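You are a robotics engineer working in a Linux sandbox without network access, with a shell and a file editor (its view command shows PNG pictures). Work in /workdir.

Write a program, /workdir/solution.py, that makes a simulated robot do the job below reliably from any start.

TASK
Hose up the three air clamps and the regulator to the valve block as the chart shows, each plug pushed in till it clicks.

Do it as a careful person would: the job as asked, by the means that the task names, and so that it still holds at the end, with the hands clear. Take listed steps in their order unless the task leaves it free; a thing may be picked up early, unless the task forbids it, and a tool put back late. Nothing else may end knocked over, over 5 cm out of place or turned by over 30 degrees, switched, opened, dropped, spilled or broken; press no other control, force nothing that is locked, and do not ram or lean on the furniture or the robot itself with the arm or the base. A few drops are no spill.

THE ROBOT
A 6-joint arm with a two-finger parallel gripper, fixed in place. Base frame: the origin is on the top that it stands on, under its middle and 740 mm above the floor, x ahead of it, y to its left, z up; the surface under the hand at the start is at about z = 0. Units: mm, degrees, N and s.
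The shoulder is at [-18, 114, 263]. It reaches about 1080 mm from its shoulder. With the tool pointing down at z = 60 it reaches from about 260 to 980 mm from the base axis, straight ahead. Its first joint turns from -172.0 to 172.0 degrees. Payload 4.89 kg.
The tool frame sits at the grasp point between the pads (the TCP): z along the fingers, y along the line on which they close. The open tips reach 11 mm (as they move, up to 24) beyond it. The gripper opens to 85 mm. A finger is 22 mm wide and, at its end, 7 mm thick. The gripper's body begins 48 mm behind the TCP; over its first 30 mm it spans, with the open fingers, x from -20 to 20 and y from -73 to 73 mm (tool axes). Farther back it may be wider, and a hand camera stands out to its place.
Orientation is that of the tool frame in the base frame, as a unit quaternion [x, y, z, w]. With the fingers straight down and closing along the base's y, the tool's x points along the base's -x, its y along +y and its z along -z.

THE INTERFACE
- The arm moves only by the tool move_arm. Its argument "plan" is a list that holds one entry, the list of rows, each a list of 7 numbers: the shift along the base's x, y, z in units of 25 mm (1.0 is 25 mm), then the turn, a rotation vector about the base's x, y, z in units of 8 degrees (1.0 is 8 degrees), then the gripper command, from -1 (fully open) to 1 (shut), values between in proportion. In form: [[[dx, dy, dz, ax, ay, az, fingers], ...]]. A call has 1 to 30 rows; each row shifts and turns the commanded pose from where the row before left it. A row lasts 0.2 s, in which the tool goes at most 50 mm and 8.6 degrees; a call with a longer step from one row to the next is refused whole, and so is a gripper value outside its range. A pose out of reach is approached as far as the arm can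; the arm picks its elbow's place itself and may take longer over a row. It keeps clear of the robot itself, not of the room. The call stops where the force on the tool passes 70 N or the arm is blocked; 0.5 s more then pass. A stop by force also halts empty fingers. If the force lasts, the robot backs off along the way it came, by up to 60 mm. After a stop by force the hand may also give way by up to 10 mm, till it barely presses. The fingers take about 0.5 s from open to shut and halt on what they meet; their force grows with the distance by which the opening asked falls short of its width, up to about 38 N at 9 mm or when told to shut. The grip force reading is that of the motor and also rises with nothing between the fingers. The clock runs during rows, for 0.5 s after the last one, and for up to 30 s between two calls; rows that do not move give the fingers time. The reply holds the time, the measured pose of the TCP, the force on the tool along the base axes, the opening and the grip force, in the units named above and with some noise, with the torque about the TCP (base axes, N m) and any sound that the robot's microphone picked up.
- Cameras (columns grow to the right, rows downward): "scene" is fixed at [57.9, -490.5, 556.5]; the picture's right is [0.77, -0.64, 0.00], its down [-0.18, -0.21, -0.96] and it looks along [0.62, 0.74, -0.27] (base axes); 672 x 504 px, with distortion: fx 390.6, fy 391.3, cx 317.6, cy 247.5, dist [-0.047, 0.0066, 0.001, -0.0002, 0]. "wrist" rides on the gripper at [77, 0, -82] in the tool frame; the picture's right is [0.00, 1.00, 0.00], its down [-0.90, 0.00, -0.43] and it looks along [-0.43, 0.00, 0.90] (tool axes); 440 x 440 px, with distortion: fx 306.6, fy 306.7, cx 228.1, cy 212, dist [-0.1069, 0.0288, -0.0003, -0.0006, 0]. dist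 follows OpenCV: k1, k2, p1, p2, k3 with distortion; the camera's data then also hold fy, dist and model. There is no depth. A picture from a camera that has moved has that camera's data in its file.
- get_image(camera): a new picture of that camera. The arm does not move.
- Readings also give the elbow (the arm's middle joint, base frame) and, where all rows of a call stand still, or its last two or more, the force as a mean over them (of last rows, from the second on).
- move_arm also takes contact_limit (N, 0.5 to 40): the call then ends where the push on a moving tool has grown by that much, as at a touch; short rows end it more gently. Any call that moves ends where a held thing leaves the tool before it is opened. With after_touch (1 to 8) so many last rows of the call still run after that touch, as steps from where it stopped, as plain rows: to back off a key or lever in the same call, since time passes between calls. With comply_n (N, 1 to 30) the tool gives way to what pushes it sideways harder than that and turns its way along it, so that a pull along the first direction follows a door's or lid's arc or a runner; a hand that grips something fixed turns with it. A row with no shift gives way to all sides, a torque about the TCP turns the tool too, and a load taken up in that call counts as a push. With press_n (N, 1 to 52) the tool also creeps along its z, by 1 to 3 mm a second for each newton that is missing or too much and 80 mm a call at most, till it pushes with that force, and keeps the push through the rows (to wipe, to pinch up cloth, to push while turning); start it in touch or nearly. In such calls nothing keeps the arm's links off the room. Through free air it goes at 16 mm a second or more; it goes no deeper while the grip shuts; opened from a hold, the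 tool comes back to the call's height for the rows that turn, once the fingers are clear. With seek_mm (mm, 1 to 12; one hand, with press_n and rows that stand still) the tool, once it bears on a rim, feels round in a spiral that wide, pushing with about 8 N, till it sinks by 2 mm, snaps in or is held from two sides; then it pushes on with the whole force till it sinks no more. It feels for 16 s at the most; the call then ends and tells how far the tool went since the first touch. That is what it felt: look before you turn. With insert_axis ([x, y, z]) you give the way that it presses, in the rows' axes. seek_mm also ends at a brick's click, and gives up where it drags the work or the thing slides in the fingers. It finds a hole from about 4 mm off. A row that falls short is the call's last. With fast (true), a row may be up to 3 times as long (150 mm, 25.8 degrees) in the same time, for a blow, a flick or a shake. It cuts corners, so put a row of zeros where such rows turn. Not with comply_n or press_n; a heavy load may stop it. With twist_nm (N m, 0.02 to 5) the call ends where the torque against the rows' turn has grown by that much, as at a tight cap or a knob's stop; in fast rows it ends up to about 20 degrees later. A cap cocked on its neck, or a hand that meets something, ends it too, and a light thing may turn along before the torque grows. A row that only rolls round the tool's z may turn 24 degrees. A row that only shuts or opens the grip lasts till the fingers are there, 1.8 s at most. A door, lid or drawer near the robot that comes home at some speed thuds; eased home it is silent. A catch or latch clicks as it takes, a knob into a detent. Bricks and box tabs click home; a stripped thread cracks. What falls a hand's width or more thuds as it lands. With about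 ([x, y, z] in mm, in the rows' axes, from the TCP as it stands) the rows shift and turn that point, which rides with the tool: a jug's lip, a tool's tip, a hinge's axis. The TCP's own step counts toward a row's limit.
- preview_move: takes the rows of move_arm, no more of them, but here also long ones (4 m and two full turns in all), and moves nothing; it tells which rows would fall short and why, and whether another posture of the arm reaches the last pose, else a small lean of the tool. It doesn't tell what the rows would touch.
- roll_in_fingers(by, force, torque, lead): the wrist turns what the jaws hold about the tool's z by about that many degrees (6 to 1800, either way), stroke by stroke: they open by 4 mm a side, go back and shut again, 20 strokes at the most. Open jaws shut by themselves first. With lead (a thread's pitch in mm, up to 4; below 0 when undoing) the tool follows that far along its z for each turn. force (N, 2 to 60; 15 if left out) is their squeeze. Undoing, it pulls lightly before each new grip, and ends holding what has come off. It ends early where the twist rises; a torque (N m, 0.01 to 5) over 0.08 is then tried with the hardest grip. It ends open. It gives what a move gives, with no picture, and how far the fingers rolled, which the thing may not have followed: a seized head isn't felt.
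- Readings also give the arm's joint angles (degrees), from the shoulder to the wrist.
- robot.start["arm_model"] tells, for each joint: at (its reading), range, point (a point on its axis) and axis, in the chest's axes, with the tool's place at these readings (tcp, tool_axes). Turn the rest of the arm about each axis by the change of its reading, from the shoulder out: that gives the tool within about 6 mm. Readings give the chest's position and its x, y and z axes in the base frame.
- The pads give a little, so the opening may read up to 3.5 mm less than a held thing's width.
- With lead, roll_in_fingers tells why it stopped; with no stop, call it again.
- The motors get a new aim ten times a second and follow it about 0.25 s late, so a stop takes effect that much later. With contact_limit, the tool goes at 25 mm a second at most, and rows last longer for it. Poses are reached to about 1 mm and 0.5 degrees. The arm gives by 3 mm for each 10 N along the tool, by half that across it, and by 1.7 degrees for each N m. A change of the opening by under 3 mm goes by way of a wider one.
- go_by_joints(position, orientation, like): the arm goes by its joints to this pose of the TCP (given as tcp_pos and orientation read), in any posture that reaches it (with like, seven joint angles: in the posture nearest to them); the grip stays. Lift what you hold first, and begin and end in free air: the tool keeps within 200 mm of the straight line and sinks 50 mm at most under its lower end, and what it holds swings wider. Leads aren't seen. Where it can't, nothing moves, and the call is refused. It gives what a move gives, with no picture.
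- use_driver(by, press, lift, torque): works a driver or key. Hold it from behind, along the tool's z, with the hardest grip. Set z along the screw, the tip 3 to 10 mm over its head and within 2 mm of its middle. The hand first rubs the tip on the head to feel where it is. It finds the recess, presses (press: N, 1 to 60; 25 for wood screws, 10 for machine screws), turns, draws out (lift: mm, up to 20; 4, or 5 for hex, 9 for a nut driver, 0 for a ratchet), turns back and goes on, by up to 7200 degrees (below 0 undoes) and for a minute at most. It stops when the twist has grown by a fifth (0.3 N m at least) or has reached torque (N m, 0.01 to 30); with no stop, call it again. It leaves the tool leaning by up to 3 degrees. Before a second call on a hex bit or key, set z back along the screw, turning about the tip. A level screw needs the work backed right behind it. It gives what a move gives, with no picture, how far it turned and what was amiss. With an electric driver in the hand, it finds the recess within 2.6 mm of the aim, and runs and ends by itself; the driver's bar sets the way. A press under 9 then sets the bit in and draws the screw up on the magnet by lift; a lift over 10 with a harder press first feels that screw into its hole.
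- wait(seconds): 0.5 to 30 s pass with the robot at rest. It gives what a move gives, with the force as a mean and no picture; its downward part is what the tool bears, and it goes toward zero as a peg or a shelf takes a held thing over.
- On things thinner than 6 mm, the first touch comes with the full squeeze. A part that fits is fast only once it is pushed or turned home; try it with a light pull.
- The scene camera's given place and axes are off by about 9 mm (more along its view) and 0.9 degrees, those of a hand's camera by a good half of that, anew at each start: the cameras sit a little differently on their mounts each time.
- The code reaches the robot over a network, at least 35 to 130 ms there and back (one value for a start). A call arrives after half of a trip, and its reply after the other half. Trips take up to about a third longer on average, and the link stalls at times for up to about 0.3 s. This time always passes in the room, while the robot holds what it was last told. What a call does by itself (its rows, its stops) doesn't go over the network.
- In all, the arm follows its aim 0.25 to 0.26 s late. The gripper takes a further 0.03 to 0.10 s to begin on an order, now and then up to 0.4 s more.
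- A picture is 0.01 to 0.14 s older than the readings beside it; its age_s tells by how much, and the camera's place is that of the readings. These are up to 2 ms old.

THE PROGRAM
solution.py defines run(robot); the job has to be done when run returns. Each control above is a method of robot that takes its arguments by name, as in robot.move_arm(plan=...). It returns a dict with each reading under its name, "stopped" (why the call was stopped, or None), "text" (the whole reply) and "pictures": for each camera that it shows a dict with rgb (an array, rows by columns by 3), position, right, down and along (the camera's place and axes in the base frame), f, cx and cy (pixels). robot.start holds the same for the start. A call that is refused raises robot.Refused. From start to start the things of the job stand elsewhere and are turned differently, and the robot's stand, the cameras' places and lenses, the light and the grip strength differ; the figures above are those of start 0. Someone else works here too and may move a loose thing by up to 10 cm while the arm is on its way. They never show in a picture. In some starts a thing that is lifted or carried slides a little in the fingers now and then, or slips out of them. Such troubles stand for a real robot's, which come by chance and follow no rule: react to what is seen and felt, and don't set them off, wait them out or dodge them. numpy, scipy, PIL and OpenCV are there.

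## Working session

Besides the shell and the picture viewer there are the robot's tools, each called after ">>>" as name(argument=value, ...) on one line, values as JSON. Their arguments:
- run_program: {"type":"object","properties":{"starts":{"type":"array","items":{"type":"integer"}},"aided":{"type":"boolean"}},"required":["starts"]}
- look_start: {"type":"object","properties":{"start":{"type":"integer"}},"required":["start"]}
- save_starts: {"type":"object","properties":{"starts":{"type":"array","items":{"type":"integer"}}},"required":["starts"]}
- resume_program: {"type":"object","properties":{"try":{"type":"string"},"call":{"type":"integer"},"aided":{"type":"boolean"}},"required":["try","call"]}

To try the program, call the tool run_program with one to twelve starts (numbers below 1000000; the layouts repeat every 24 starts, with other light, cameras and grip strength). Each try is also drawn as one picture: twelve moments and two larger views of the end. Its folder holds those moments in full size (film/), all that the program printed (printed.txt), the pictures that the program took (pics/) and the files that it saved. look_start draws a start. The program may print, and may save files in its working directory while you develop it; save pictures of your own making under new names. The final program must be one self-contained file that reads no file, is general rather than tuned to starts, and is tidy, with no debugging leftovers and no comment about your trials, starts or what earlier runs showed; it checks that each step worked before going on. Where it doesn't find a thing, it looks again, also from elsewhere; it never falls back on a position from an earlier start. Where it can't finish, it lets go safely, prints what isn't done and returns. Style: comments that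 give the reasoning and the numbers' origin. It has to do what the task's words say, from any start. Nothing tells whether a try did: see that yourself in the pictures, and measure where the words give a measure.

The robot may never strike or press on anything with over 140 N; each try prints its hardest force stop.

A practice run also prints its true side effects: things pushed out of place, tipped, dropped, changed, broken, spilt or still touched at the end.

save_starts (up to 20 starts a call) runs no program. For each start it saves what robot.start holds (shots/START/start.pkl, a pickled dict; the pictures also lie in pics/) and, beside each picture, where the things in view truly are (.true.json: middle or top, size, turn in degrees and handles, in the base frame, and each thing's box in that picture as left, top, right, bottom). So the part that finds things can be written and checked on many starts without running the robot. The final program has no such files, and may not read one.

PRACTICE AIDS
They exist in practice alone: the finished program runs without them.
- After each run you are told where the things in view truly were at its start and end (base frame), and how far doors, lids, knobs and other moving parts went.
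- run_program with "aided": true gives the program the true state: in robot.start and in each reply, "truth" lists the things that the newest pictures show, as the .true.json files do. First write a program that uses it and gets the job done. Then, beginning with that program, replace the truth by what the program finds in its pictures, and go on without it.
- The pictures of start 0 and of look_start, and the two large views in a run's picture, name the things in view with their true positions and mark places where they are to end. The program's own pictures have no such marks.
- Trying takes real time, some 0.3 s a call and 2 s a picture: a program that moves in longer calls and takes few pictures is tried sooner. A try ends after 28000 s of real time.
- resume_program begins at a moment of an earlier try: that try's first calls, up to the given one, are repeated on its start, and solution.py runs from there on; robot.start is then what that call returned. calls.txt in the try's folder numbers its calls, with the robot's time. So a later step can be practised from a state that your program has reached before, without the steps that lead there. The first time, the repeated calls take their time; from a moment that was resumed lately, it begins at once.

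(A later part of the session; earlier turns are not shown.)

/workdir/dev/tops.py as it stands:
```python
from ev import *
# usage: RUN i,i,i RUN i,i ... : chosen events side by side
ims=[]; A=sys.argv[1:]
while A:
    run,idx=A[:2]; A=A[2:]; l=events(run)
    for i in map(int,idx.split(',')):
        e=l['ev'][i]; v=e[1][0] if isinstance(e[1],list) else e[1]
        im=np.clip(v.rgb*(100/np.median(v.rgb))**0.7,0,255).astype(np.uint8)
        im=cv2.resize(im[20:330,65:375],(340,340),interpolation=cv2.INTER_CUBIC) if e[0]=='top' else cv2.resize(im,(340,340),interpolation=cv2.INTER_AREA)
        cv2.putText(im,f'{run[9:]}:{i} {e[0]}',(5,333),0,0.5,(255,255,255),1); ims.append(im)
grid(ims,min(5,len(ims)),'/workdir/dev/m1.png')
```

>>> run_program(starts=[156,161,158,145,151,152,154,157,164,146,149,150])

```text
start 156: the program ran to its end; ended at 1386 s after 752 calls; force stops 0; side effects: none; picture: runs/025_start156/film.png
truly, at the start (base frame, mm): red air hose middle [367.0, 104.0, 4.0]; red hose plug middle [241.0, 131.0, 8.0], turned 67.0 degrees; red hose plug middle [259.0, 175.0, 8.0], turned 67.0 degrees; blue air hose middle [380.0, 286.0, 6.0]; blue hose plug middle [261.0, 241.0, 9.0], turned -64.0 degrees; blue hose plug middle [257.0, 281.0, 8.0], turned -94.0 degrees; yellow air hose middle [363.0, 351.0, 6.0]; yellow hose plug middle [237.0, 343.0, 8.0], turned 83.0 degrees; yellow hose plug middle [237.0, 385.0, 8.0], turned 84.0 degrees; blue air hose middle [335.0, 444.0, 4.0]; blue hose plug middle [214.0, 489.0, 8.0], turned 59.0 degrees; blue hose plug middle [238.0, 530.0, 8.0], turned 59.0 degrees; yellow air hose middle [357.0, 690.0, 13.0]; yellow hose plug middle [275.0, 597.0, 9.0], turned -35.0 degrees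; yellow hose plug middle [250.0, 625.0, 9.0], turned -62.0 degrees; blue air hose middle [348.0, 630.0, 8.0]
truly, at the end (base frame, mm): red air hose middle [286.0, 300.0, 44.0]; red hose plug middle [167.0, 206.0, 50.0], turned 91.0 degrees; red hose plug middle [167.0, 393.0, 50.0], turned 90.0 degrees; blue air hose middle [282.0, 393.0, 42.0]; blue hose plug middle [167.0, 500.0, 50.0], turned -90.0 degrees; blue hose plug middle [167.0, 288.0, 50.0], turned -89.0 degrees; yellow air hose middle [282.0, 430.0, 38.0]; yellow hose plug middle [167.0, 324.0, 50.0], turned 91.0 degrees; yellow hose plug middle [167.0, 536.0, 50.0], turned 89.0 degrees; blue air hose middle [276.0, 552.0, 34.0]; blue hose plug middle [167.0, 429.0, 50.0], turned 91.0 degrees; blue hose plug middle [167.0, 677.0, 50.0], turned 89.0 degrees; yellow air hose middle [332.0, 510.0, 18.0]; yellow hose plug middle [271.0, 607.0, 8.0], turned -109.0 degrees; yellow hose plug middle [167.0, 465.0, 50.0], turned -90.0 degrees; blue air hose middle [283.0, 675.0, 41.0]
RESULT 13 1386.2 ['pop']

start 161: the program ran to its end; ended at 1558 s after 870 calls; force stops 0; side effects: none; picture: runs/025_start161/film.png
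truly, at the start (base frame, mm): red air hose middle [215.0, -255.0, 4.0]; red hose plug middle [186.0, -129.0, 8.0], turned 2.0 degrees; red hose plug middle [233.0, -128.0, 8.0], turned 2.0 degrees; blue air hose middle [366.0, -330.0, 4.0]; blue hose plug middle [325.0, -208.0, 8.0], turned 8.0 degrees; blue hose plug middle [372.0, -202.0, 8.0], turned 8.0 degrees; yellow air hose middle [449.0, -282.0, 4.0]; yellow hose plug middle [441.0, -153.0, 8.0], turned -7.0 degrees; yellow hose plug middle [487.0, -158.0, 8.0], turned -7.0 degrees; blue air hose middle [576.0, -244.0, 4.0]; blue hose plug middle [554.0, -117.0, 8.0], turned 0.0 degrees; blue hose plug middle [601.0, -117.0, 8.0], turned 0.0 degrees; yellow air hose middle [752.0, -259.0, 19.0]; yellow hose plug middle [667.0, -166.0, 9.0], turned -122.0 degrees; yellow hose plug middle [690.0, -151.0, 8.0], turned -150.0 degrees; blue air hose middle [814.0, -297.0, 19.0]
truly, at the end (base frame, mm): red air hose middle [349.0, -188.0, 39.0]; red hose plug middle [255.0, -69.0, 50.0], turned 1.0 degrees; red hose plug middle [442.0, -69.0, 50.0], turned -1.0 degrees; blue air hose middle [445.0, -185.0, 38.0]; blue hose plug middle [337.0, -69.0, 50.0], turned 1.0 degrees; blue hose plug middle [550.0, -69.0, 50.0], turned 0.0 degrees; yellow air hose middle [479.0, -185.0, 37.0]; yellow hose plug middle [373.0, -69.0, 50.0], turned 1.0 degrees; yellow hose plug middle [586.0, -69.0, 50.0], turned -1.0 degrees; blue air hose middle [602.0, -178.0, 36.0]; blue hose plug middle [478.0, -69.0, 50.0], turned 1.0 degrees; blue hose plug middle [727.0, -69.0, 50.0], turned -1.0 degrees; yellow air hose middle [637.0, -179.0, 34.0]; yellow hose plug middle [514.0, -69.0, 50.0], turned 1.0 degrees; yellow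 hose plug middle [763.0, -70.0, 50.0], turned -1.0 degrees; blue air hose middle [722.0, -185.0, 36.0]
RESULT 14 1558.3 []

start 158: the program ran to its end; ended at 1074 s after 611 calls; force stops 0; side effects: none; picture: runs/025_start158/film.png
truly, at the start (base frame, mm): red air hose middle [449.0, 163.0, 4.0]; red hose plug middle [325.0, 199.0, 8.0], turned 64.0 degrees; red hose plug middle [341.0, 232.0, 8.0], turned 68.0 degrees; blue air hose middle [389.0, 286.0, 4.0]; blue hose plug middle [268.0, 322.0, 8.0], turned 62.0 degrees; blue hose plug middle [284.0, 364.0, 8.0], turned 62.0 degrees; yellow air hose middle [468.0, 482.0, 4.0]; yellow hose plug middle [345.0, 443.0, 8.0], turned 97.0 degrees; yellow hose plug middle [339.0, 490.0, 8.0], turned 97.0 degrees; blue air hose middle [410.0, 598.0, 4.0]; blue hose plug middle [291.0, 549.0, 8.0], turned 102.0 degrees; blue hose plug middle [281.0, 595.0, 8.0], turned 102.0 degrees; yellow air hose middle [407.0, 692.0, 11.0]; yellow hose plug middle [289.0, 649.0, 9.0], turned -64.0 degrees; blue air hose middle [407.0, 720.0, 5.0]; blue hose plug middle [280.0, 742.0, 8.0], turned 71.0 degrees
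truly, at the end (base frame, mm): red air hose middle [337.0, 350.0, 38.0]; red hose plug middle [218.0, 255.0, 50.0], turned 91.0 degrees; red hose plug middle [218.0, 442.0, 50.0], turned 90.0 degrees; blue air hose middle [334.0, 445.0, 38.0]; blue hose plug middle [218.0, 337.0, 50.0], turned 91.0 degrees; blue hose plug middle [219.0, 550.0, 50.0], turned 89.0 degrees; yellow air hose middle [332.0, 485.0, 35.0]; yellow hose plug middle [218.0, 374.0, 50.0], turned 92.0 degrees; yellow hose plug middle [218.0, 586.0, 50.0], turned 90.0 degrees; blue air hose middle [327.0, 602.0, 33.0]; blue hose plug middle [218.0, 478.0, 50.0], turned 91.0 degrees; yellow air hose middle [327.0, 637.0, 33.0]; yellow hose plug middle [218.0, 514.0, 50.0], turned -90.0 degrees; blue air hose middle [335.0, 723.0, 37.0]; blue hose plug middle [218.0, 622.0, 50.0], turned 90.0 degrees; yellow air hose middle [335.0, 760.0, 42.0]
RESULT 14 1073.6 []

start 145: the program ran to its end; ended at 999 s after 609 calls; force stops 0; side effects: none; picture: runs/025_start145/film.png
truly, at the start (base frame, mm): red air hose middle [264.0, -391.0, 4.0]; red hose plug middle [226.0, -267.0, 8.0], turned 6.0 degrees; red hose plug middle [273.0, -262.0, 8.0], turned 6.0 degrees; blue air hose middle [408.0, -378.0, 6.0]; blue hose plug middle [340.0, -271.0, 8.0], turned 22.0 degrees; blue hose plug middle [363.0, -260.0, 8.0], turned 31.0 degrees; yellow air hose middle [450.0, -351.0, 6.0]; yellow hose plug middle [448.0, -223.0, 8.0], turned -9.0 degrees; yellow hose plug middle [491.0, -229.0, 8.0], turned -9.0 degrees; blue air hose middle [573.0, -294.0, 4.0]; blue hose plug middle [544.0, -168.0, 8.0], turned 2.0 degrees; blue hose plug middle [591.0, -166.0, 8.0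], turned 2.0 degrees; yellow air hose middle [635.0, -332.0, 6.0]; yellow hose plug middle [634.0, -201.0, 8.0], turned -8.0 degrees; yellow hose plug middle [659.0, -210.0, 8.0], turned 2.0 degrees; blue air hose middle [702.0, -300.0, 6.0]
truly, at the end (base frame, mm): red air hose middle [350.0, -239.0, 47.0]; red hose plug middle [255.0, -119.0, 50.0], turned 0.0 degrees; red hose plug middle [442.0, -119.0, 50.0], turned 0.0 degrees; blue air hose middle [446.0, -236.0, 47.0]; blue hose plug middle [337.0, -119.0, 50.0], turned 1.0 degrees; blue hose plug middle [549.0, -119.0, 50.0], turned -2.0 degrees; yellow air hose middle [505.0, -200.0, 44.0]; yellow hose plug middle [374.0, -119.0, 50.0], turned 2.0 degrees; yellow hose plug middle [586.0, -119.0, 50.0], turned 0.0 degrees; blue air hose middle [601.0, -227.0, 28.0]; blue hose plug middle [478.0, -119.0, 50.0], turned 1.0 degrees; blue hose plug middle [727.0, -120.0, 50.0], turned -1.0 degrees; yellow air hose middle [634.0, -225.0, 25.0]; yellow hose plug middle [514.0, -119.0, 50.0], turned 1.0 degrees; yellow hose plug middle [763.0, -119.0, 50.0], turned -1.0 degrees; blue air hose middle [724.0, -234.0, 27.0]
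RESULT 14 998.6 []

start 151: the program ran to its end; ended at 1176 s after 669 calls; force stops 0; side effects: none; picture: runs/025_start151/film.png
truly, at the start (base frame, mm): red air hose middle [490.0, 213.0, 4.0]; red hose plug middle [362.0, 200.0, 8.0], turned 85.0 degrees; red hose plug middle [366.0, 247.0, 8.0], turned 85.0 degrees; blue air hose middle [392.0, 314.0, 4.0]; blue hose plug middle [263.0, 306.0, 8.0], turned 83.0 degrees; blue hose plug middle [269.0, 353.0, 8.0], turned 83.0 degrees; yellow air hose middle [417.0, 427.0, 4.0]; yellow hose plug middle [288.0, 421.0, 8.0], turned 82.0 degrees; yellow hose plug middle [295.0, 468.0, 8.0], turned 82.0 degrees; blue air hose middle [414.0, 487.0, 7.0]; blue hose plug middle [291.0, 495.0, 9.0], turned -87.0 degrees; blue hose plug middle [298.0, 536.0, 8.0], turned -118.0 degrees; yellow air hose middle [408.0, 594.0, 4.0]; yellow hose plug middle [284.0, 624.0, 8.0], turned 66.0 degrees; yellow hose plug middle [296.0, 660.0, 8.0], turned 68.0 degrees; blue air hose middle [440.0, 759.0, 7.0]
truly, at the end (base frame, mm): red air hose middle [338.0, 349.0, 39.0]; red hose plug middle [219.0, 255.0, 50.0], turned 90.0 degrees; red hose plug middle [219.0, 442.0, 50.0], turned 90.0 degrees; blue air hose middle [335.0, 444.0, 38.0]; blue hose plug middle [219.0, 337.0, 50.0], turned 90.0 degrees; blue hose plug middle [219.0, 550.0, 50.0], turned 90.0 degrees; yellow air hose middle [333.0, 481.0, 33.0]; yellow hose plug middle [220.0, 373.0, 50.0], turned 91.0 degrees; yellow hose plug middle [219.0, 586.0, 50.0], turned 89.0 degrees; blue air hose middle [328.0, 602.0, 34.0]; blue hose plug middle [219.0, 478.0, 50.0], turned -89.0 degrees; yellow air hose middle [328.0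, 638.0, 30.0]; yellow hose plug middle [219.0, 514.0, 50.0], turned 91.0 degrees; blue air hose middle [336.0, 732.0, 39.0]; blue hose plug middle [219.0, 622.0, 50.0], turned 91.0 degrees; yellow air hose middle [334.0, 751.0, 39.0]
RESULT 14 1175.9 []

start 152: the program ran to its end; ended at 1390 s after 813 calls; force stops 0; side effects: none; picture: runs/025_start152/film.png
truly, at the start (base frame, mm): red air hose middle [459.0, 193.0, 4.0]; red hose plug middle [336.0, 153.0, 8.0], turned 98.0 degrees; red hose plug middle [330.0, 199.0, 8.0], turned 98.0 degrees; blue air hose middle [393.0, 350.0, 5.0]; blue hose plug middle [300.0, 260.0, 8.0], turned 123.0 degrees; blue hose plug middle [274.0, 300.0, 8.0], turned 122.0 degrees; yellow air hose middle [432.0, 345.0, 13.0]; yellow hose plug middle [307.0, 357.0, 8.0], turned -92.0 degrees; yellow hose plug middle [315.0, 391.0, 8.0], turned -114.0 degrees; blue air hose middle [393.0, 445.0, 6.0]; blue hose plug middle [270.0, 483.0, 8.0], turned 63.0 degrees; blue hose plug middle [289.0, 521.0, 8.0], turned 64.0 degrees; yellow air hose middle [461.0, 553.0, 4.0]; yellow hose plug middle [332.0, 566.0, 8.0], turned 74.0 degrees; yellow hose plug middle [345.0, 611.0, 8.0], turned 74.0 degrees; blue air hose middle [394.0, 690.0, 4.0]
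truly, at the end (base frame, mm): red air hose middle [338.0, 301.0, 44.0]; red hose plug middle [218.0, 205.0, 50.0], turned 90.0 degrees; red hose plug middle [218.0, 392.0, 50.0], turned 89.0 degrees; blue air hose middle [323.0, 426.0, 40.0]; blue hose plug middle [218.0, 288.0, 50.0], turned 92.0 degrees; blue hose plug middle [218.0, 500.0, 50.0], turned 90.0 degrees; yellow air hose middle [375.0, 402.0, 30.0]; yellow hose plug middle [328.0, 557.0, 26.0], turned -140.0 degrees; yellow hose plug middle [219.0, 323.0, 50.0], turned -90.0 degrees; blue air hose middle [319.0, 549.0, 31.0]; blue hose plug middle [218.0, 428.0, 50.0], turned 91.0 degrees; blue hose plug middle [218.0, 676.0, 50.0], turned 88.0 degrees; yellow air hose middle [326.0, 590.0, 32.0]; yellow hose plug middle [218.0, 464.0, 50.0], turned 91.0 degrees; yellow hose plug middle [218.0, 713.0, 50.0], turned 89.0 degrees; blue air hose middle [335.0, 673.0, 42.0]
RESULT 13 1389.8 ['pop']

start 154: the program ran to its end; ended at 1249 s after 705 calls; force stops 0; side effects: none; picture: runs/025_start154/film.png
truly, at the start (base frame, mm): red air hose middle [228.0, -313.0, 4.0]; red hose plug middle [224.0, -184.0, 8.0], turned -9.0 degrees; red hose plug middle [270.0, -191.0, 8.0], turned -9.0 degrees; blue air hose middle [302.0, -301.0, 4.0]; blue hose plug middle [320.0, -173.0, 8.0], turned -19.0 degrees; blue hose plug middle [365.0, -188.0, 8.0], turned -19.0 degrees; yellow air hose middle [441.0, -288.0, 4.0]; yellow hose plug middle [435.0, -159.0, 8.0], turned -8.0 degrees; yellow hose plug middle [481.0, -165.0, 8.0], turned -8.0 degrees; blue air hose middle [547.0, -253.0, 6.0]; blue hose plug middle [531.0, -125.0, 8.0], turned -2.0 degrees; blue hose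 plug middle [561.0, -128.0, 8.0], turned 3.0 degrees; yellow air hose middle [602.0, -250.0, 6.0]; yellow hose plug middle [615.0, -122.0, 8.0], turned -17.0 degrees; yellow hose plug middle [656.0, -132.0, 8.0], turned -15.0 degrees; blue air hose middle [727.0, -308.0, 4.0]
truly, at the end (base frame, mm): red air hose middle [349.0, -188.0, 39.0]; red hose plug middle [255.0, -69.0, 50.0], turned 0.0 degrees; red hose plug middle [442.0, -69.0, 50.0], turned 0.0 degrees; blue air hose middle [445.0, -185.0, 37.0]; blue hose plug middle [337.0, -69.0, 50.0], turned 1.0 degrees; blue hose plug middle [550.0, -69.0, 50.0], turned 0.0 degrees; yellow air hose middle [481.0, -184.0, 35.0]; yellow hose plug middle [373.0, -69.0, 50.0], turned 1.0 degrees; yellow hose plug middle [586.0, -69.0, 50.0], turned 0.0 degrees; blue air hose middle [602.0, -178.0, 30.0]; blue hose plug middle [478.0, -69.0, 50.0], turned 1.0 degrees; blue hose plug middle [727.0, -69.0, 50.0], turned -1.0 degrees; yellow air hose middle [636.0, -178.0, 34.0]; yellow hose plug middle [514.0, -69.0, 50.0], turned 1.0 degrees; yellow hose plug middle [763.0, -69.0, 50.0], turned -1.0 degrees; blue air hose middle [723.0, -185.0, 34.0]
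RESULT 14 1248.5 []

start 157: the program ran to its end; ended at 1005 s after 574 calls; force stops 0; side effects: none; picture: runs/025_start157/film.png
truly, at the start (base frame, mm): red air hose middle [163.0, -276.0, 4.0]; red hose plug middle [223.0, -162.0, 8.0], turned -39.0 degrees; red hose plug middle [260.0, -191.0, 8.0], turned -39.0 degrees; blue air hose middle [283.0, -304.0, 6.0]; blue hose plug middle [286.0, -179.0, 9.0], turned -177.0 degrees; blue hose plug middle [327.0, -188.0, 8.0], turned 155.0 degrees; yellow air hose middle [416.0, -349.0, 4.0]; yellow hose plug middle [403.0, -220.0, 8.0], turned -5.0 degrees; yellow hose plug middle [456.0, -225.0, 8.0], turned -8.0 degrees; blue air hose middle [548.0, -334.0, 4.0]; blue hose plug middle [537.0, -205.0, 8.0], turned -5.0 degrees; blue hose plug middle [583.0, -209.0, 8.0], turned -5.0 degrees; yellow air hose middle [664.0, -361.0, 4.0]; yellow hose plug middle [631.0, -236.0, 8.0], turned 4.0 degrees; yellow hose plug middle [678.0, -232.0, 8.0], turned 4.0 degrees; blue air hose middle [756.0, -395.0, 4.0]
truly, at the end (base frame, mm): red air hose middle [350.0, -238.0, 40.0]; red hose plug middle [255.0, -119.0, 50.0], turned 1.0 degrees; red hose plug middle [442.0, -119.0, 50.0], turned 0.0 degrees; blue air hose middle [443.0, -235.0, 40.0]; blue hose plug middle [550.0, -119.0, 50.0], turned 179.0 degrees; blue hose plug middle [337.0, -119.0, 50.0], turned -180.0 degrees; yellow air hose middle [479.0, -234.0, 36.0]; yellow hose plug middle [373.0, -119.0, 50.0], turned 0.0 degrees; yellow hose plug middle [586.0, -119.0, 50.0], turned 0.0 degrees; blue air hose middle [602.0, -228.0, 32.0]; blue hose plug middle [478.0, -119.0, 50.0], turned 1.0 degrees; blue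 hose plug middle [727.0, -119.0, 50.0], turned 0.0 degrees; yellow air hose middle [638.0, -228.0, 34.0]; yellow hose plug middle [514.0, -119.0, 50.0], turned 1.0 degrees; yellow hose plug middle [763.0, -119.0, 50.0], turned -1.0 degrees; blue air hose middle [724.0, -235.0, 35.0]
RESULT 14 1004.4 []

start 164: the program ran to its end; ended at 1087 s after 653 calls; force stops 0; side effects: none; picture: runs/025_start164/film.png
truly, at the start (base frame, mm): red air hose middle [201.0, -324.0, 4.0]; red hose plug middle [209.0, -195.0, 8.0], turned -14.0 degrees; red hose plug middle [254.0, -207.0, 8.0], turned -14.0 degrees; blue air hose middle [277.0, -308.0, 4.0]; blue hose plug middle [303.0, -182.0, 8.0], turned -22.0 degrees; blue hose plug middle [347.0, -200.0, 8.0], turned -22.0 degrees; yellow air hose middle [490.0, -364.0, 4.0]; yellow hose plug middle [432.0, -249.0, 8.0], turned 16.0 degrees; yellow hose plug middle [477.0, -236.0, 8.0], turned 16.0 degrees; blue air hose middle [606.0, -323.0, 7.0]; blue hose plug middle [537.0, -213.0, 8.0], turned 23.0 degrees; blue hose plug middle [579.0, -199.0, 8.0], turned 23.0 degrees; yellow air hose middle [673.0, -344.0, 6.0]; yellow hose plug middle [656.0, -220.0, 8.0], turned -4.0 degrees; yellow hose plug middle [691.0, -215.0, 8.0], turned 1.0 degrees; blue air hose middle [742.0, -302.0, 4.0]
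truly, at the end (base frame, mm): red air hose middle [349.0, -238.0, 37.0]; red hose plug middle [255.0, -119.0, 50.0], turned 0.0 degrees; red hose plug middle [442.0, -119.0, 50.0], turned 0.0 degrees; blue air hose middle [445.0, -234.0, 35.0]; blue hose plug middle [337.0, -119.0, 50.0], turned 0.0 degrees; blue hose plug middle [550.0, -119.0, 50.0], turned 0.0 degrees; yellow air hose middle [485.0, -231.0, 31.0]; yellow hose plug middle [373.0, -119.0, 50.0], turned 1.0 degrees; yellow hose plug middle [586.0, -119.0, 50.0], turned 0.0 degrees; blue air hose middle [603.0, -228.0, 33.0]; blue hose plug middle [478.0, -119.0, 50.0], turned 1.0 degrees; blue hose plug middle [727.0, -119.0, 50.0], turned -1.0 degrees; yellow air hose middle [633.0, -227.0, 29.0]; yellow hose plug middle [514.0, -119.0, 50.0], turned 1.0 degrees; yellow hose plug middle [762.0, -119.0, 50.0], turned -2.0 degrees; blue air hose middle [732.0, -229.0, 31.0]
RESULT 14 1087.2 []

start 146: the program ran to its end; ended at 1121 s after 636 calls; force stops 0; side effects: none; picture: runs/025_start146/film.png
truly, at the start (base frame, mm): red air hose middle [234.0, -376.0, 10.0]; red hose plug middle [266.0, -254.0, 8.0], turned 168.0 degrees; red hose plug middle [316.0, -282.0, 8.0], turned 136.0 degrees; blue air hose middle [306.0, -338.0, 4.0]; blue hose plug middle [324.0, -210.0, 8.0], turned -20.0 degrees; blue hose plug middle [370.0, -225.0, 8.0], turned -18.0 degrees; yellow air hose middle [492.0, -368.0, 4.0]; yellow hose plug middle [446.0, -247.0, 8.0], turned 10.0 degrees; yellow hose plug middle [493.0, -239.0, 8.0], turned 10.0 degrees; blue air hose middle [579.0, -324.0, 4.0]; blue hose plug middle [548.0, -200.0, 8.0], turned 4.0 degrees; blue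 hose plug middle [595.0, -196.0, 8.0], turned 3.0 degrees; yellow air hose middle [654.0, -357.0, 4.0]; yellow hose plug middle [636.0, -228.0, 8.0], turned -3.0 degrees; yellow hose plug middle [684.0, -233.0, 8.0], turned -2.0 degrees; blue air hose middle [838.0, -344.0, 4.0]
truly, at the end (base frame, mm): red air hose middle [348.0, -238.0, 42.0]; red hose plug middle [442.0, -119.0, 50.0], turned 180.0 degrees; red hose plug middle [255.0, -119.0, 50.0], turned 180.0 degrees; blue air hose middle [449.0, -237.0, 38.0]; blue hose plug middle [338.0, -119.0, 50.0], turned 2.0 degrees; blue hose plug middle [549.0, -122.0, 50.0], turned -2.0 degrees; yellow air hose middle [480.0, -234.0, 36.0]; yellow hose plug middle [373.0, -119.0, 50.0], turned 1.0 degrees; yellow hose plug middle [586.0, -119.0, 50.0], turned -1.0 degrees; blue air hose middle [602.0, -228.0, 31.0]; blue hose plug middle [478.0, -119.0, 50.0], turned 1.0 degrees; blue hose plug middle [727.0, -119.0, 50.0], turned -1.0 degrees; yellow air hose middle [636.0, -228.0, 33.0]; yellow hose plug middle [514.0, -119.0, 50.0], turned 1.0 degrees; yellow hose plug middle [762.0, -119.0, 50.0], turned -2.0 degrees; blue air hose middle [723.0, -235.0, 34.0]
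RESULT 14 1121.3 []

start 149: the program ran to its end; ended at 851 s after 518 calls; force stops 0; side effects: none; picture: runs/025_start149/film.png
truly, at the start (base frame, mm): red air hose middle [372.0, 135.0, 4.0]; red hose plug middle [248.0, 171.0, 8.0], turned 64.0 degrees; red hose plug middle [269.0, 213.0, 8.0], turned 64.0 degrees; blue air hose middle [423.0, 344.0, 4.0]; blue hose plug middle [300.0, 302.0, 8.0], turned 98.0 degrees; blue hose plug middle [294.0, 349.0, 8.0], turned 98.0 degrees; yellow air hose middle [458.0, 438.0, 4.0]; yellow hose plug middle [329.0, 447.0, 8.0], turned 75.0 degrees; yellow hose plug middle [341.0, 493.0, 8.0], turned 75.0 degrees; blue air hose middle [387.0, 542.0, 4.0]; blue hose plug middle [262.0, 511.0, 8.0], turned 93.0 degrees; blue hose plug middle [259.0, 558.0, 8.0], turned 93.0 degrees; yellow air hose middle [417.0, 631.0, 4.0]; yellow hose plug middle [289.0, 644.0, 8.0], turned 74.0 degrees; yellow hose plug middle [302.0, 689.0, 8.0], turned 74.0 degrees; blue air hose middle [401.0, 748.0, 4.0]
truly, at the end (base frame, mm): red air hose middle [338.0, 349.0, 38.0]; red hose plug middle [219.0, 255.0, 50.0], turned 90.0 degrees; red hose plug middle [219.0, 442.0, 50.0], turned 90.0 degrees; blue air hose middle [334.0, 444.0, 36.0]; blue hose plug middle [219.0, 337.0, 50.0], turned 90.0 degrees; blue hose plug middle [219.0, 550.0, 50.0], turned 90.0 degrees; yellow air hose middle [334.0, 480.0, 33.0]; yellow hose plug middle [219.0, 373.0, 50.0], turned 92.0 degrees; yellow hose plug middle [219.0, 586.0, 50.0], turned 89.0 degrees; blue air hose middle [328.0, 602.0, 31.0]; blue hose plug middle [219.0, 478.0, 50.0], turned 91.0 degrees; yellow air hose middle [327.0, 635.0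, 29.0]; yellow hose plug middle [219.0, 514.0, 50.0], turned 90.0 degrees; blue air hose middle [336.0, 724.0, 35.0]; blue hose plug middle [219.0, 622.0, 50.0], turned 91.0 degrees; yellow air hose middle [336.0, 760.0, 39.0]
RESULT 14 851.2 []

start 150: the program ran to its end; ended at 912 s after 527 calls; force stops 0; side effects: none; picture: runs/025_start150/film.png
truly, at the start (base frame, mm): red air hose middle [195.0, -299.0, 4.0]; red hose plug middle [158.0, -176.0, 8.0], turned 6.0 degrees; red hose plug middle [204.0, -171.0, 8.0], turned 6.0 degrees; blue air hose middle [334.0, -353.0, 4.0]; blue hose plug middle [334.0, -224.0, 8.0], turned -10.0 degrees; blue hose plug middle [380.0, -232.0, 8.0], turned -10.0 degrees; yellow air hose middle [471.0, -336.0, 4.0]; yellow hose plug middle [430.0, -214.0, 8.0], turned 8.0 degrees; yellow hose plug middle [476.0, -207.0, 8.0], turned 8.0 degrees; blue air hose middle [591.0, -310.0, 7.0]; blue hose plug middle [540.0, -190.0, 8.0], turned 14.0 degrees; blue hose plug middle [584.0, -183.0, 8.0], turned 14.0 degrees; yellow air hose middle [654.0, -344.0, 6.0]; yellow hose plug middle [654.0, -217.0, 8.0], turned -12.0 degrees; yellow hose plug middle [703.0, -223.0, 8.0], turned -12.0 degrees; blue air hose middle [796.0, -364.0, 4.0]
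truly, at the end (base frame, mm): red air hose middle [349.0, -238.0, 39.0]; red hose plug middle [255.0, -119.0, 50.0], turned 0.0 degrees; red hose plug middle [442.0, -119.0, 50.0], turned 0.0 degrees; blue air hose middle [443.0, -234.0, 37.0]; blue hose plug middle [337.0, -119.0, 50.0], turned 0.0 degrees; blue hose plug middle [550.0, -119.0, 50.0], turned -1.0 degrees; yellow air hose middle [480.0, -234.0, 34.0]; yellow hose plug middle [373.0, -119.0, 50.0], turned 1.0 degrees; yellow hose plug middle [586.0, -119.0, 50.0], turned 0.0 degrees; blue air hose middle [603.0, -228.0, 33.0]; blue hose plug middle [478.0, -119.0, 50.0], turned 1.0 degrees; blue hose plug middle [727.0, -119.0, 50.0], turned -1.0 degrees; yellow air hose middle [639.0, -227.0, 31.0]; yellow hose plug middle [514.0, -119.0, 50.0], turned 1.0 degrees; yellow hose plug middle [763.0, -119.0, 50.0], turned 0.0 degrees; blue air hose middle [724.0, -236.0, 36.0]
RESULT 14 911.6 []
```

```bash
cd /workdir/dev; python3 brief.py 025_start156 025_start152 025_start146 | cut -c1-360; grep -c afresh /workdir/runs/025*/out.txt
```

```text
== 025_start156

#0 s320 hose [b(293,-78,-36), b(328,-101,-35)] 2; 
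#1 s16 hose [y(-50,-82,-5), y(-8,-83,-5)] 2; #2 1A b(95,-60,-32); 
#5 s146 mate (b(148,-56,-34), 23, 7) 97; 
#6 s218 hose [y(234,-95,27), y(207,-119,54)]X1 3 pick y(207,-119,53) [body a-6 l45 o30 c0.0] h0.9 f1 w15.1 ORANGE OPEN r0 False home True; #9 ORANGE CLOSE b(148,-57,-33); #12 1B y(211,-92,46); 
#15 s320 hose [b(296,-71,-46), b(318,-92,-53)] 1 afresh [bend a-218 l0 y-3 r0.0 o32 z9 e[-10. 12.] x[0. 0.] c7.0] 350 pick b(296,-71,-46) [bend a-218 l0 y-3 r0.0 o32 z9 e[-10. 12.] x[0. 0.] c7.0] h7.6 f2 w0.0 MISS move; 
#17 s320 hose [b(275,-60,-40), b(290,-68,-37)] 1 options [body! a-12 l45 o23 e[35. -7.] c24.9] [tube a-56 l35 y3 r0.0 o23 z2 e[-3. 2.] x[0. 0.] c19.0] pick b(290,-68,-37) [tube a-56 l35 y3 r0.0 o23 z2 e[-3. 2.] x[0. 0.] c19.0] h4.7 f4 w4.9 move lay [362. -84.] -31 0.9 withdraw stopped [ 325. -144. 35.] [-5. -2. 1.]; 
#19 s250 LOST 11 hose [b(269,-116,-52), b(226,-89,-13)]X0 1 pick b(270,-116,-52) [body a-6 l45 o28 e[-3. -2.] c5.7] h1.1 f1 w17.5 move lay [ 285. -140.] -31 21.5 ; 
#21 s390 hose [b(284,-142,-51), b(229,-109,-8)]X0 1 pick b(283,-142,-50) [body a-6 l45 o30 c4.0] h1.0 f1 w17.1 move lay [ 284. -142.] -22 19.3 ; 
#23 s320 hose [b(284,-143,-50), b(231,-113,-8)]X0 1 pick b(284,-144,-50) [body a-6 l45 o30 c4.0] h0.1 f2 w17.7 move lay [ 284. -143.] -21 18.7 ; 
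#25 s160 hose [b(283,-146,-49), b(234,-120,-8)]X0 2 pick b(283,-147,-47) [body a-6 l45 o30 c4.0] h0.8 f1 w17.3 move lay [ 283. -146.] -20 18.1 ; 
#27 s480 hose [b(281,-150,-50), b(234,-122,-8)]X0 2 pick b(282,-151,-50) [body a-6 l45 o30 c4.0] h1.4 f1 w17.0 move withdraw stopped [ 278. -155. 20.] [-0. 0. -0.]; 
#29 s320 hose [b(283,-152,-53), b(234,-122,-9)]X0 1 afresh [bend a-197 l0 y113 r0.0 o26 c4.3] 350 pick b(283,-152,-53) [bend a-197 l0 y113 r0.0 o26 c4.3] h1.7 f1 w5.2 move laid [ 350. -314. 18.] True; #30 3A b(246,-115,21); #33 WHITE CLOSE b(360,-98,-52); 
#36 s421 hose [y(397,-148,-19), y(442,-163,-19)] 2 pick y(397,-148,-19) [body a-6 l45 o30 c0.0] h-0.1 f1 w17.1 3B r0 False home True; #39 WHITE OPEN y(408,-143,-70); #42 2B y(-8,-83,-8); 
#45 s34 mate (y(-21,-78,44), 22, 8) 94 pick y(-21,-79,44) [body a-6 l45 o30 c0.0] h1.6 f2 w17.1 GREEN OPEN r0 False| False home True; 
#49 s-86 hose [b(-112,-102,-4), b(-150,-107,27)]X0 1 pick b(-112,-102,-4) [body a-6 l45 o30 c4.0] h1.0 f1 w17.0 move lay [-192. -142.] 19 1.6 ; 
#51 s-156 hose [b(-192,-142,25), b(-146,-114,22)] 1 pick b(-146,-115,22) [body a-6 l45 o30 c0.0] h1.2 f1 w17.2 2A r0 False| True; 
#55 s-2 mate (b(-76,-136,68), 13, 13) 80 pick b(-76,-136,67) [body a-6 l45 o30 c0.0] h1.3 f1 w16.9 GREEN CLOSE r0 False| True; #59 P r(-219,-105,-24); #62 REGULATOR OUT r(-166,-92,51); 
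#65 s360; 
#66 s150; 
#67 s-80 Not done: 1B to ORANGE OPEN RESULT 13 1386.2 ['pop'] ; 
== 025_start152

#0 s320 hose [b(273,-61,0), b(320,-61,1)] 2 pick b(320,-62,0) [body a-6 l45 o30 c4.0] h1.1 f1 w17.1 move lay [360. -69.] -9 0.9 ; 
#2 s250 hose [b(273,-60,2), b(359,-66,-10)] 2 pick b(273,-62,2) [body a-6 l45 o30 c4.0] h-0.0 f1 w17.2 move lay [ 313. -108.] -1 4.5 ; 
#4 s390 hose [b(312,-108,-7), b(348,-108,-5)] 3; 
#5 s16 hose [y(-3,-109,-25), y(-36,-101,-2)]X0 2 pick y(-3,-110,-24) [body a-6 l45 o28 c4.7] h0.8 f1 w17.2 move lay [-179. -77.] 14 2.0 ; 
#7 s-54 hose [y(-178,-73,12), y(-25,-100,-26)] 2; #8 1A b(90,-64,-26); 
#11 s146 mate (b(143,-56,-32), 25, 6) (b(-131,-92,34), 51, 18) (b(-92,-67,34), 40, 13) 99; #12 1B y(172,-126,-17); #15 ORANGE OPEN y(221,-115,-58); #18 ORANGE CLOSE b(143,-56,-33); #21 3A b(313,-108,-8); #24 WHITE CLOSE b(342,-97,-52); #27 3B y(403,-66,-18); #30 WHITE OPEN y(388,-95,-52); #33 2B y(18,-92,-31); 
#36 s34 mate (y(-97,-138,71), 9, 9) 80 STOP stopped in row 3: the held thing left the tool; the commanded pose is pick y(-95,-139,72) [body a-8 l35 y20 r0 o39 c3.6] h-0.3 f1 w21.6 MISS move; 
#39 s94 mate (y(-90,-138,74), 9, 9) 80 pick y(-88,-139,74) [body a1 l45 o30 c6.7] h1.2 f0 w22.4 MISS move; 
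#42 s-26 mate (y(-88,-143,73), 9, 9) 80 wedge 8.4 f4 wedge 8.4 f4 pick y(-88,-144,73) [body! a-6 l45 o23 c7.4] h8.6 f1 w16.0 move lay [ -8. -79.] 44 2.3 ; 
#44 s34 mate (y(-9,-80,48), 7, 7) 80 wedge 7.8 f4 wedge 7.2 f4 pick y(-8,-81,48) [body! a-6 l45 o23 c10.1] h7.6 f2 w17.0 move lay [ -25. -104.] 52 1.0 ; #46 GREEN OPEN y(-26,-102,56); 
#49 s-86 hose [b(-9,-55,47), b(2,-40,58)] 1 options [body! a-12 l45 y0 r-6 o23 c25.4] [tube a-126 l35 y1 r0.0 o26 e[-8. -3.] x[0. 0.] c14.7] pick b(-9,-55,47) [tube a-126 l35 y1 r0.0 o26 e[-8. -3.] x[0. 0.] c14.7] h0.5 f1 w5.1 move lay [ -73. -103.] 45 0.9 stopped [ 118. -167. 20.] withdraw stopped [ 123. -171. 17.] [-6. -2. 1.]; 
#51 s-156 hose [b(29,-67,59), b(18,-88,50)]X0 1 afresh [bend a-226 l0 y79 r0.0 o26 c4.0] -100 pick b(29,-67,59) [bend a-226 l0 y79 r0.0 o26 c4.0] h4.6 f9 w0.0 MISS move; 
#53 s-86 LOST 7 hose [b(10,-92,52), b(23,-66,62)] 1 pick b(10,-92,52) [body a-6 l45 o27 c5.0] h0.9 f1 w17.2 move lay [-70. -92.] 43 0.9 ; 
#55 s-156 hose [b(-66,-98,60), b(-6,-28,44)] 1 options None [tube a-66 l35.0 o26 e[-9. -8.] x[0. 0.] c13.3] pick b(-6,-28,44) [tube a-66 l35.0 o26 e[-9. -8.] x[0. 0.] c13.3] h1.1 f3 w5.2 move lay [-22. -68.] 30 1.0 ; 
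#57 s-16 hose [b(-62,-114,62), b(-55,-93,70)] 1 wedge 7.3 f5 wedge 7.0 f4 pick b(-54,-93,68) [body! a-6 l45 o23 e[ 4. -2.] x[ -0. -14.] c10.0] h7.2 f1 w15.2 move; 
#59 s-86 hose [b(-63,-116,63), b(-55,-93,71)] 1 wedge 4.9 f1 wedge -0.3 f5 pick b(-54,-93,70) [body! a-6 l45 o23 e[9. 1.] x[25. 1.] c7.7] h0.8 f1 w17.6 2A r0 OK; #62 GREEN CLOSE b(-28,-132,64); #65 P r(-192,-124,8); #68 REGULATOR OUT r(-188,-116,61); 
#71 s360; 
#72 s150; 
#73 s-80 Not done: GREEN OPEN to 2B RESULT 13 1389.8 ['pop'] ; 
== 025_start146

#0 s320 hose [b(303,-150,37), b(340,-122,37)] 2; 
#1 s16 hose [y(4,-141,10), y(51,-132,11)] 2 pick y(5,-141,9) [body a-6 l45 o30 c4.0] h0.9 f1 w17.1 move lay [ -36. -165.] 18 0.6 ; 
#3 s-54 hose [y(-38,-162,22), y(50,-133,8)] 2; #4 1A b(106,-94,4); 
#7 s146 mate (b(152,-62,-37), 25, 7) 98; #8 1B y(194,-122,0); #11 ORANGE OPEN y(234,-103,-56); #14 ORANGE CLOSE b(152,-62,-37); 
#17 s320 hose [b(303,-150,38), b(340,-122,37)] 1 pick b(304,-149,37) [body a-5 l45 y-10 r0 o35 e[ 2. -4.] c1.9] h0.8 f0 w17.3 3A r0 False home True; #20 WHITE CLOSE b(322,-79,-44); 
#23 s421 hose [y(405,-113,29), y(446,-90,31)] 1 pick y(406,-112,28) [body a-8 l35 y-20 r0 o39 c3.6] h0.8 f1 w17.3 3B r0 False| True; #27 WHITE OPEN y(389,-92,-52); #30 2B y(51,-133,8); #33 GREEN OPEN y(-32,-147,70); #36 2A b(-73,-118,-18); #39 GREEN CLOSE b(-159,-108,63); 
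#42 s-187 hose [r(-75,-80,16,z31), r(-133,-124,57)]X1 1 pick r(-133,-124,57) [body a-6 l45 o30 c4.0] h1.4 f1 w16.6 move lay [ 107. -196.] -28 6.6 stopped [ 65. -186. 20.] withdraw stopped [ 64. -186. 14.] [-1. 5. -0.] withdraw stopped [ 69. -189. 20.] [-2. 5. 1.]; 
#44 s-257 hose [r(-10,-155,13), r(39,-152,8)] 1; 
#45 s-117 hose [r(-10,-155,12|0.82), r(38,-152,5)] 1 afresh [bend a-216 l0 y84 r0.0 o26 z14 e[ 0. -4.] x[0. 0.] c6.7] -190 pick r(-10,-155,12|0.82) [bend a-216 l0 y84 r0.0 o26 z14 e[ 0. -4.] x[0. 0.] c6.7] h13.8 f1 w0.1 MISS move; 
#47 s-187 hose [r(-12,-145,8|0.82), r(18,-139,14)] 1; 
#48 s-257 hose [r(-12,-145,9|0.83), r(18,-139,14)] 1; 
#49 s-117 hose [r(-12,-145,7|0.79), r(18,-139,13)] 1 options [body a-1 l35 o24 e[ 1. -16.] x[ 1. -28.] c16.1] [tube a-75 l35.0 o26 z1 c12.9] pick r(-12,-145,7|0.79) [tube a-75 l35.0 o26 z1 c12.9] h1.5 f1 w4.9 move lay [-180. -145.] 27 1.7 ; 
#51 s-187 hose [r(-181,-143,27), r(42,-169,-35)] 1 wedge 3.6 f1 wedge 0.8 f3 pick r(40,-170,-38) [body! a-6 l45 o23 e[-2. -3.] x[-10. -3.] c7.7] h1.1 f2 w17.3 P r0 False home True; #54 REGULATOR OUT r(-172,-136,69); 
#57 s360; 
#58 s150; 
#59 s-80 All 7 hoses are connected as the chart shows, and every plug has clicked. RESULT 14 1121.3 [] ; 
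/workdir/runs/025_start145/out.txt:0
/workdir/runs/025_start146/out.txt:1
/workdir/runs/025_start149/out.txt:0
/workdir/runs/025_start150/out.txt:0
/workdir/runs/025_start151/out.txt:0
/workdir/runs/025_start152/out.txt:1
/workdir/runs/025_start154/out.txt:0
/workdir/runs/025_start156/out.txt:2
/workdir/runs/025_start157/out.txt:0
/workdir/runs/025_start158/out.txt:1
/workdir/runs/025_start161/out.txt:1
/workdir/runs/025_start164/out.txt:0
```

```bash
cd /workdir/dev; python3 tops.py 025_start156 15,16,17,19,29,30 025_start152 49,51,52,53 025_start146 42,44,45,46,58; grep -A3 afresh /workdir/runs/025_start158/out.txt /workdir/runs/025_start161/out.txt | cut -c1-200
```

```text
/workdir/runs/025_start158/out.txt:  afresh [bend a-213 l0 y92 r0.0 o26 e[ 2. -4.] x[0. 0.] c9.9] 350
/workdir/runs/025_start158/out.txt-  pick b(299,-72,-64|0.97) [bend a-213 l0 y92 r0.0 o26 e[ 2. -4.] x[0. 0.] c9.9] h0.4 f1 w5.6  move
/workdir/runs/025_start158/out.txt-  laid [ 349. -316.   19.] True
/workdir/runs/025_start158/out.txt-#19 c227 t435 survey 320
--
/workdir/runs/025_start161/out.txt:  afresh [bend a-215 l0 y101 r0.0 o26 z19 e[24. -4.] x[0. 0.] c16.1] 420
/workdir/runs/025_start161/out.txt-  pick y(428,-244,-119|0.96) [bend a-215 l0 y101 r0.0 o26 z19 e[24. -4.] x[0. 0.] c16.1] h14.9 f3 w5.0  move
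/workdir/runs/025_start161/out.txt-  laid [ 421. -315.   15.] True
/workdir/runs/025_start161/out.txt-#51 c587 t1069 survey 421
```

View /workdir/dev/m1.png

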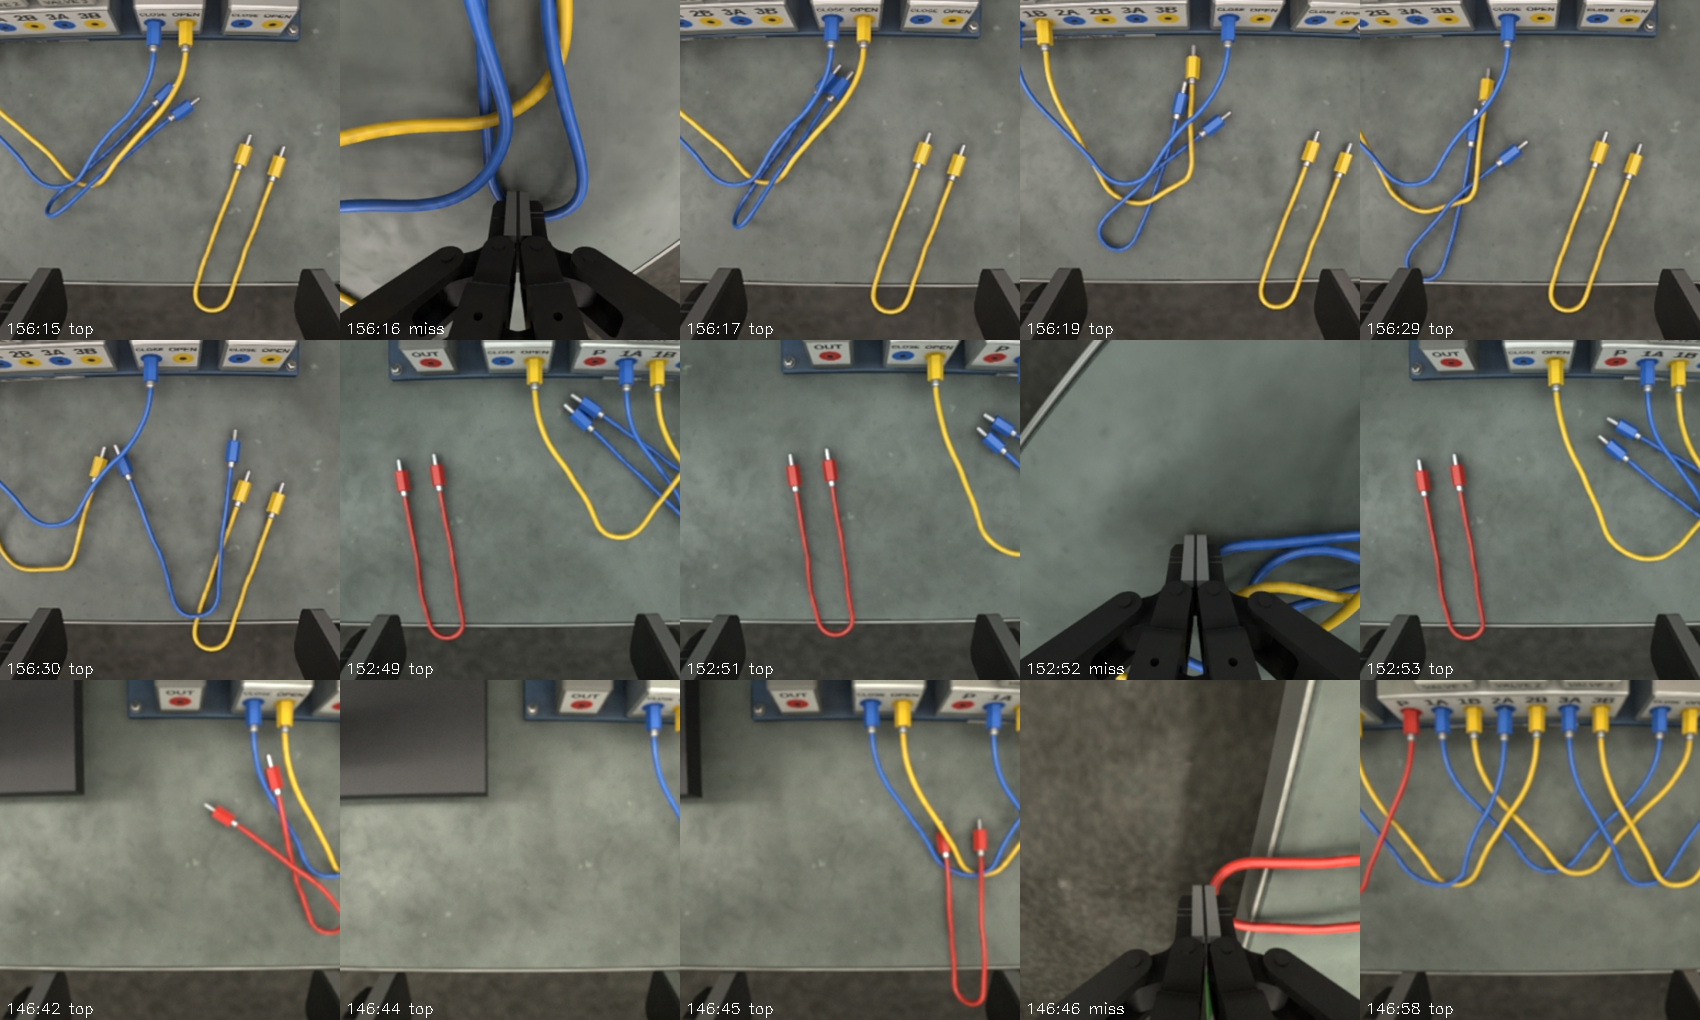

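```bash
cd /workdir/dev; python3 tops.py 025_start152 5,7,11,33,36,42,44,46,49,73 025_start146 1,30,33,36,39; sed -n '/^#17/,/^#19/p' /workdir/runs/025_start156/out.txt | cut -c1-200;  grep -n -i "pop" /workdir/runs/025_start156/calls.txt /workdir/runs/025_start152/calls.txt | cut -c1-300 | head; sed -n 225,230p /workdir/runs/025_start156/calls.txt | cut -c1-250
```

```text
#17 c186 t321 survey 320
  hose [b(275,-60,-40|0.91), b(290,-68,-37|0.90)] 1
  options [body! a-12 l45 y0 r0 o23 e[35. -7.] c24.9] [tube a-56 l35 y3 r0.0 o23 z2 e[-3.  2.] x[0. 0.] c19.0]
  pick b(290,-68,-37|0.90) [tube a-56 l35 y3 r0.0 o23 z2 e[-3.  2.] x[0. 0.] c19.0] h4.7 f4 w4.9  move
  lay [362. -84.] -31 0.9 
  withdraw stopped [ 325. -144.   35.] [-5. -2.  1.]
#19 c213 t372 survey 250 LOST 11
225 393.3 s move_arm
226 394.3 s move_arm
227 396.0 s move_arm
228 397.4 s move_arm
229 400.7 s move_arm
230 402.4 s move_arm
```

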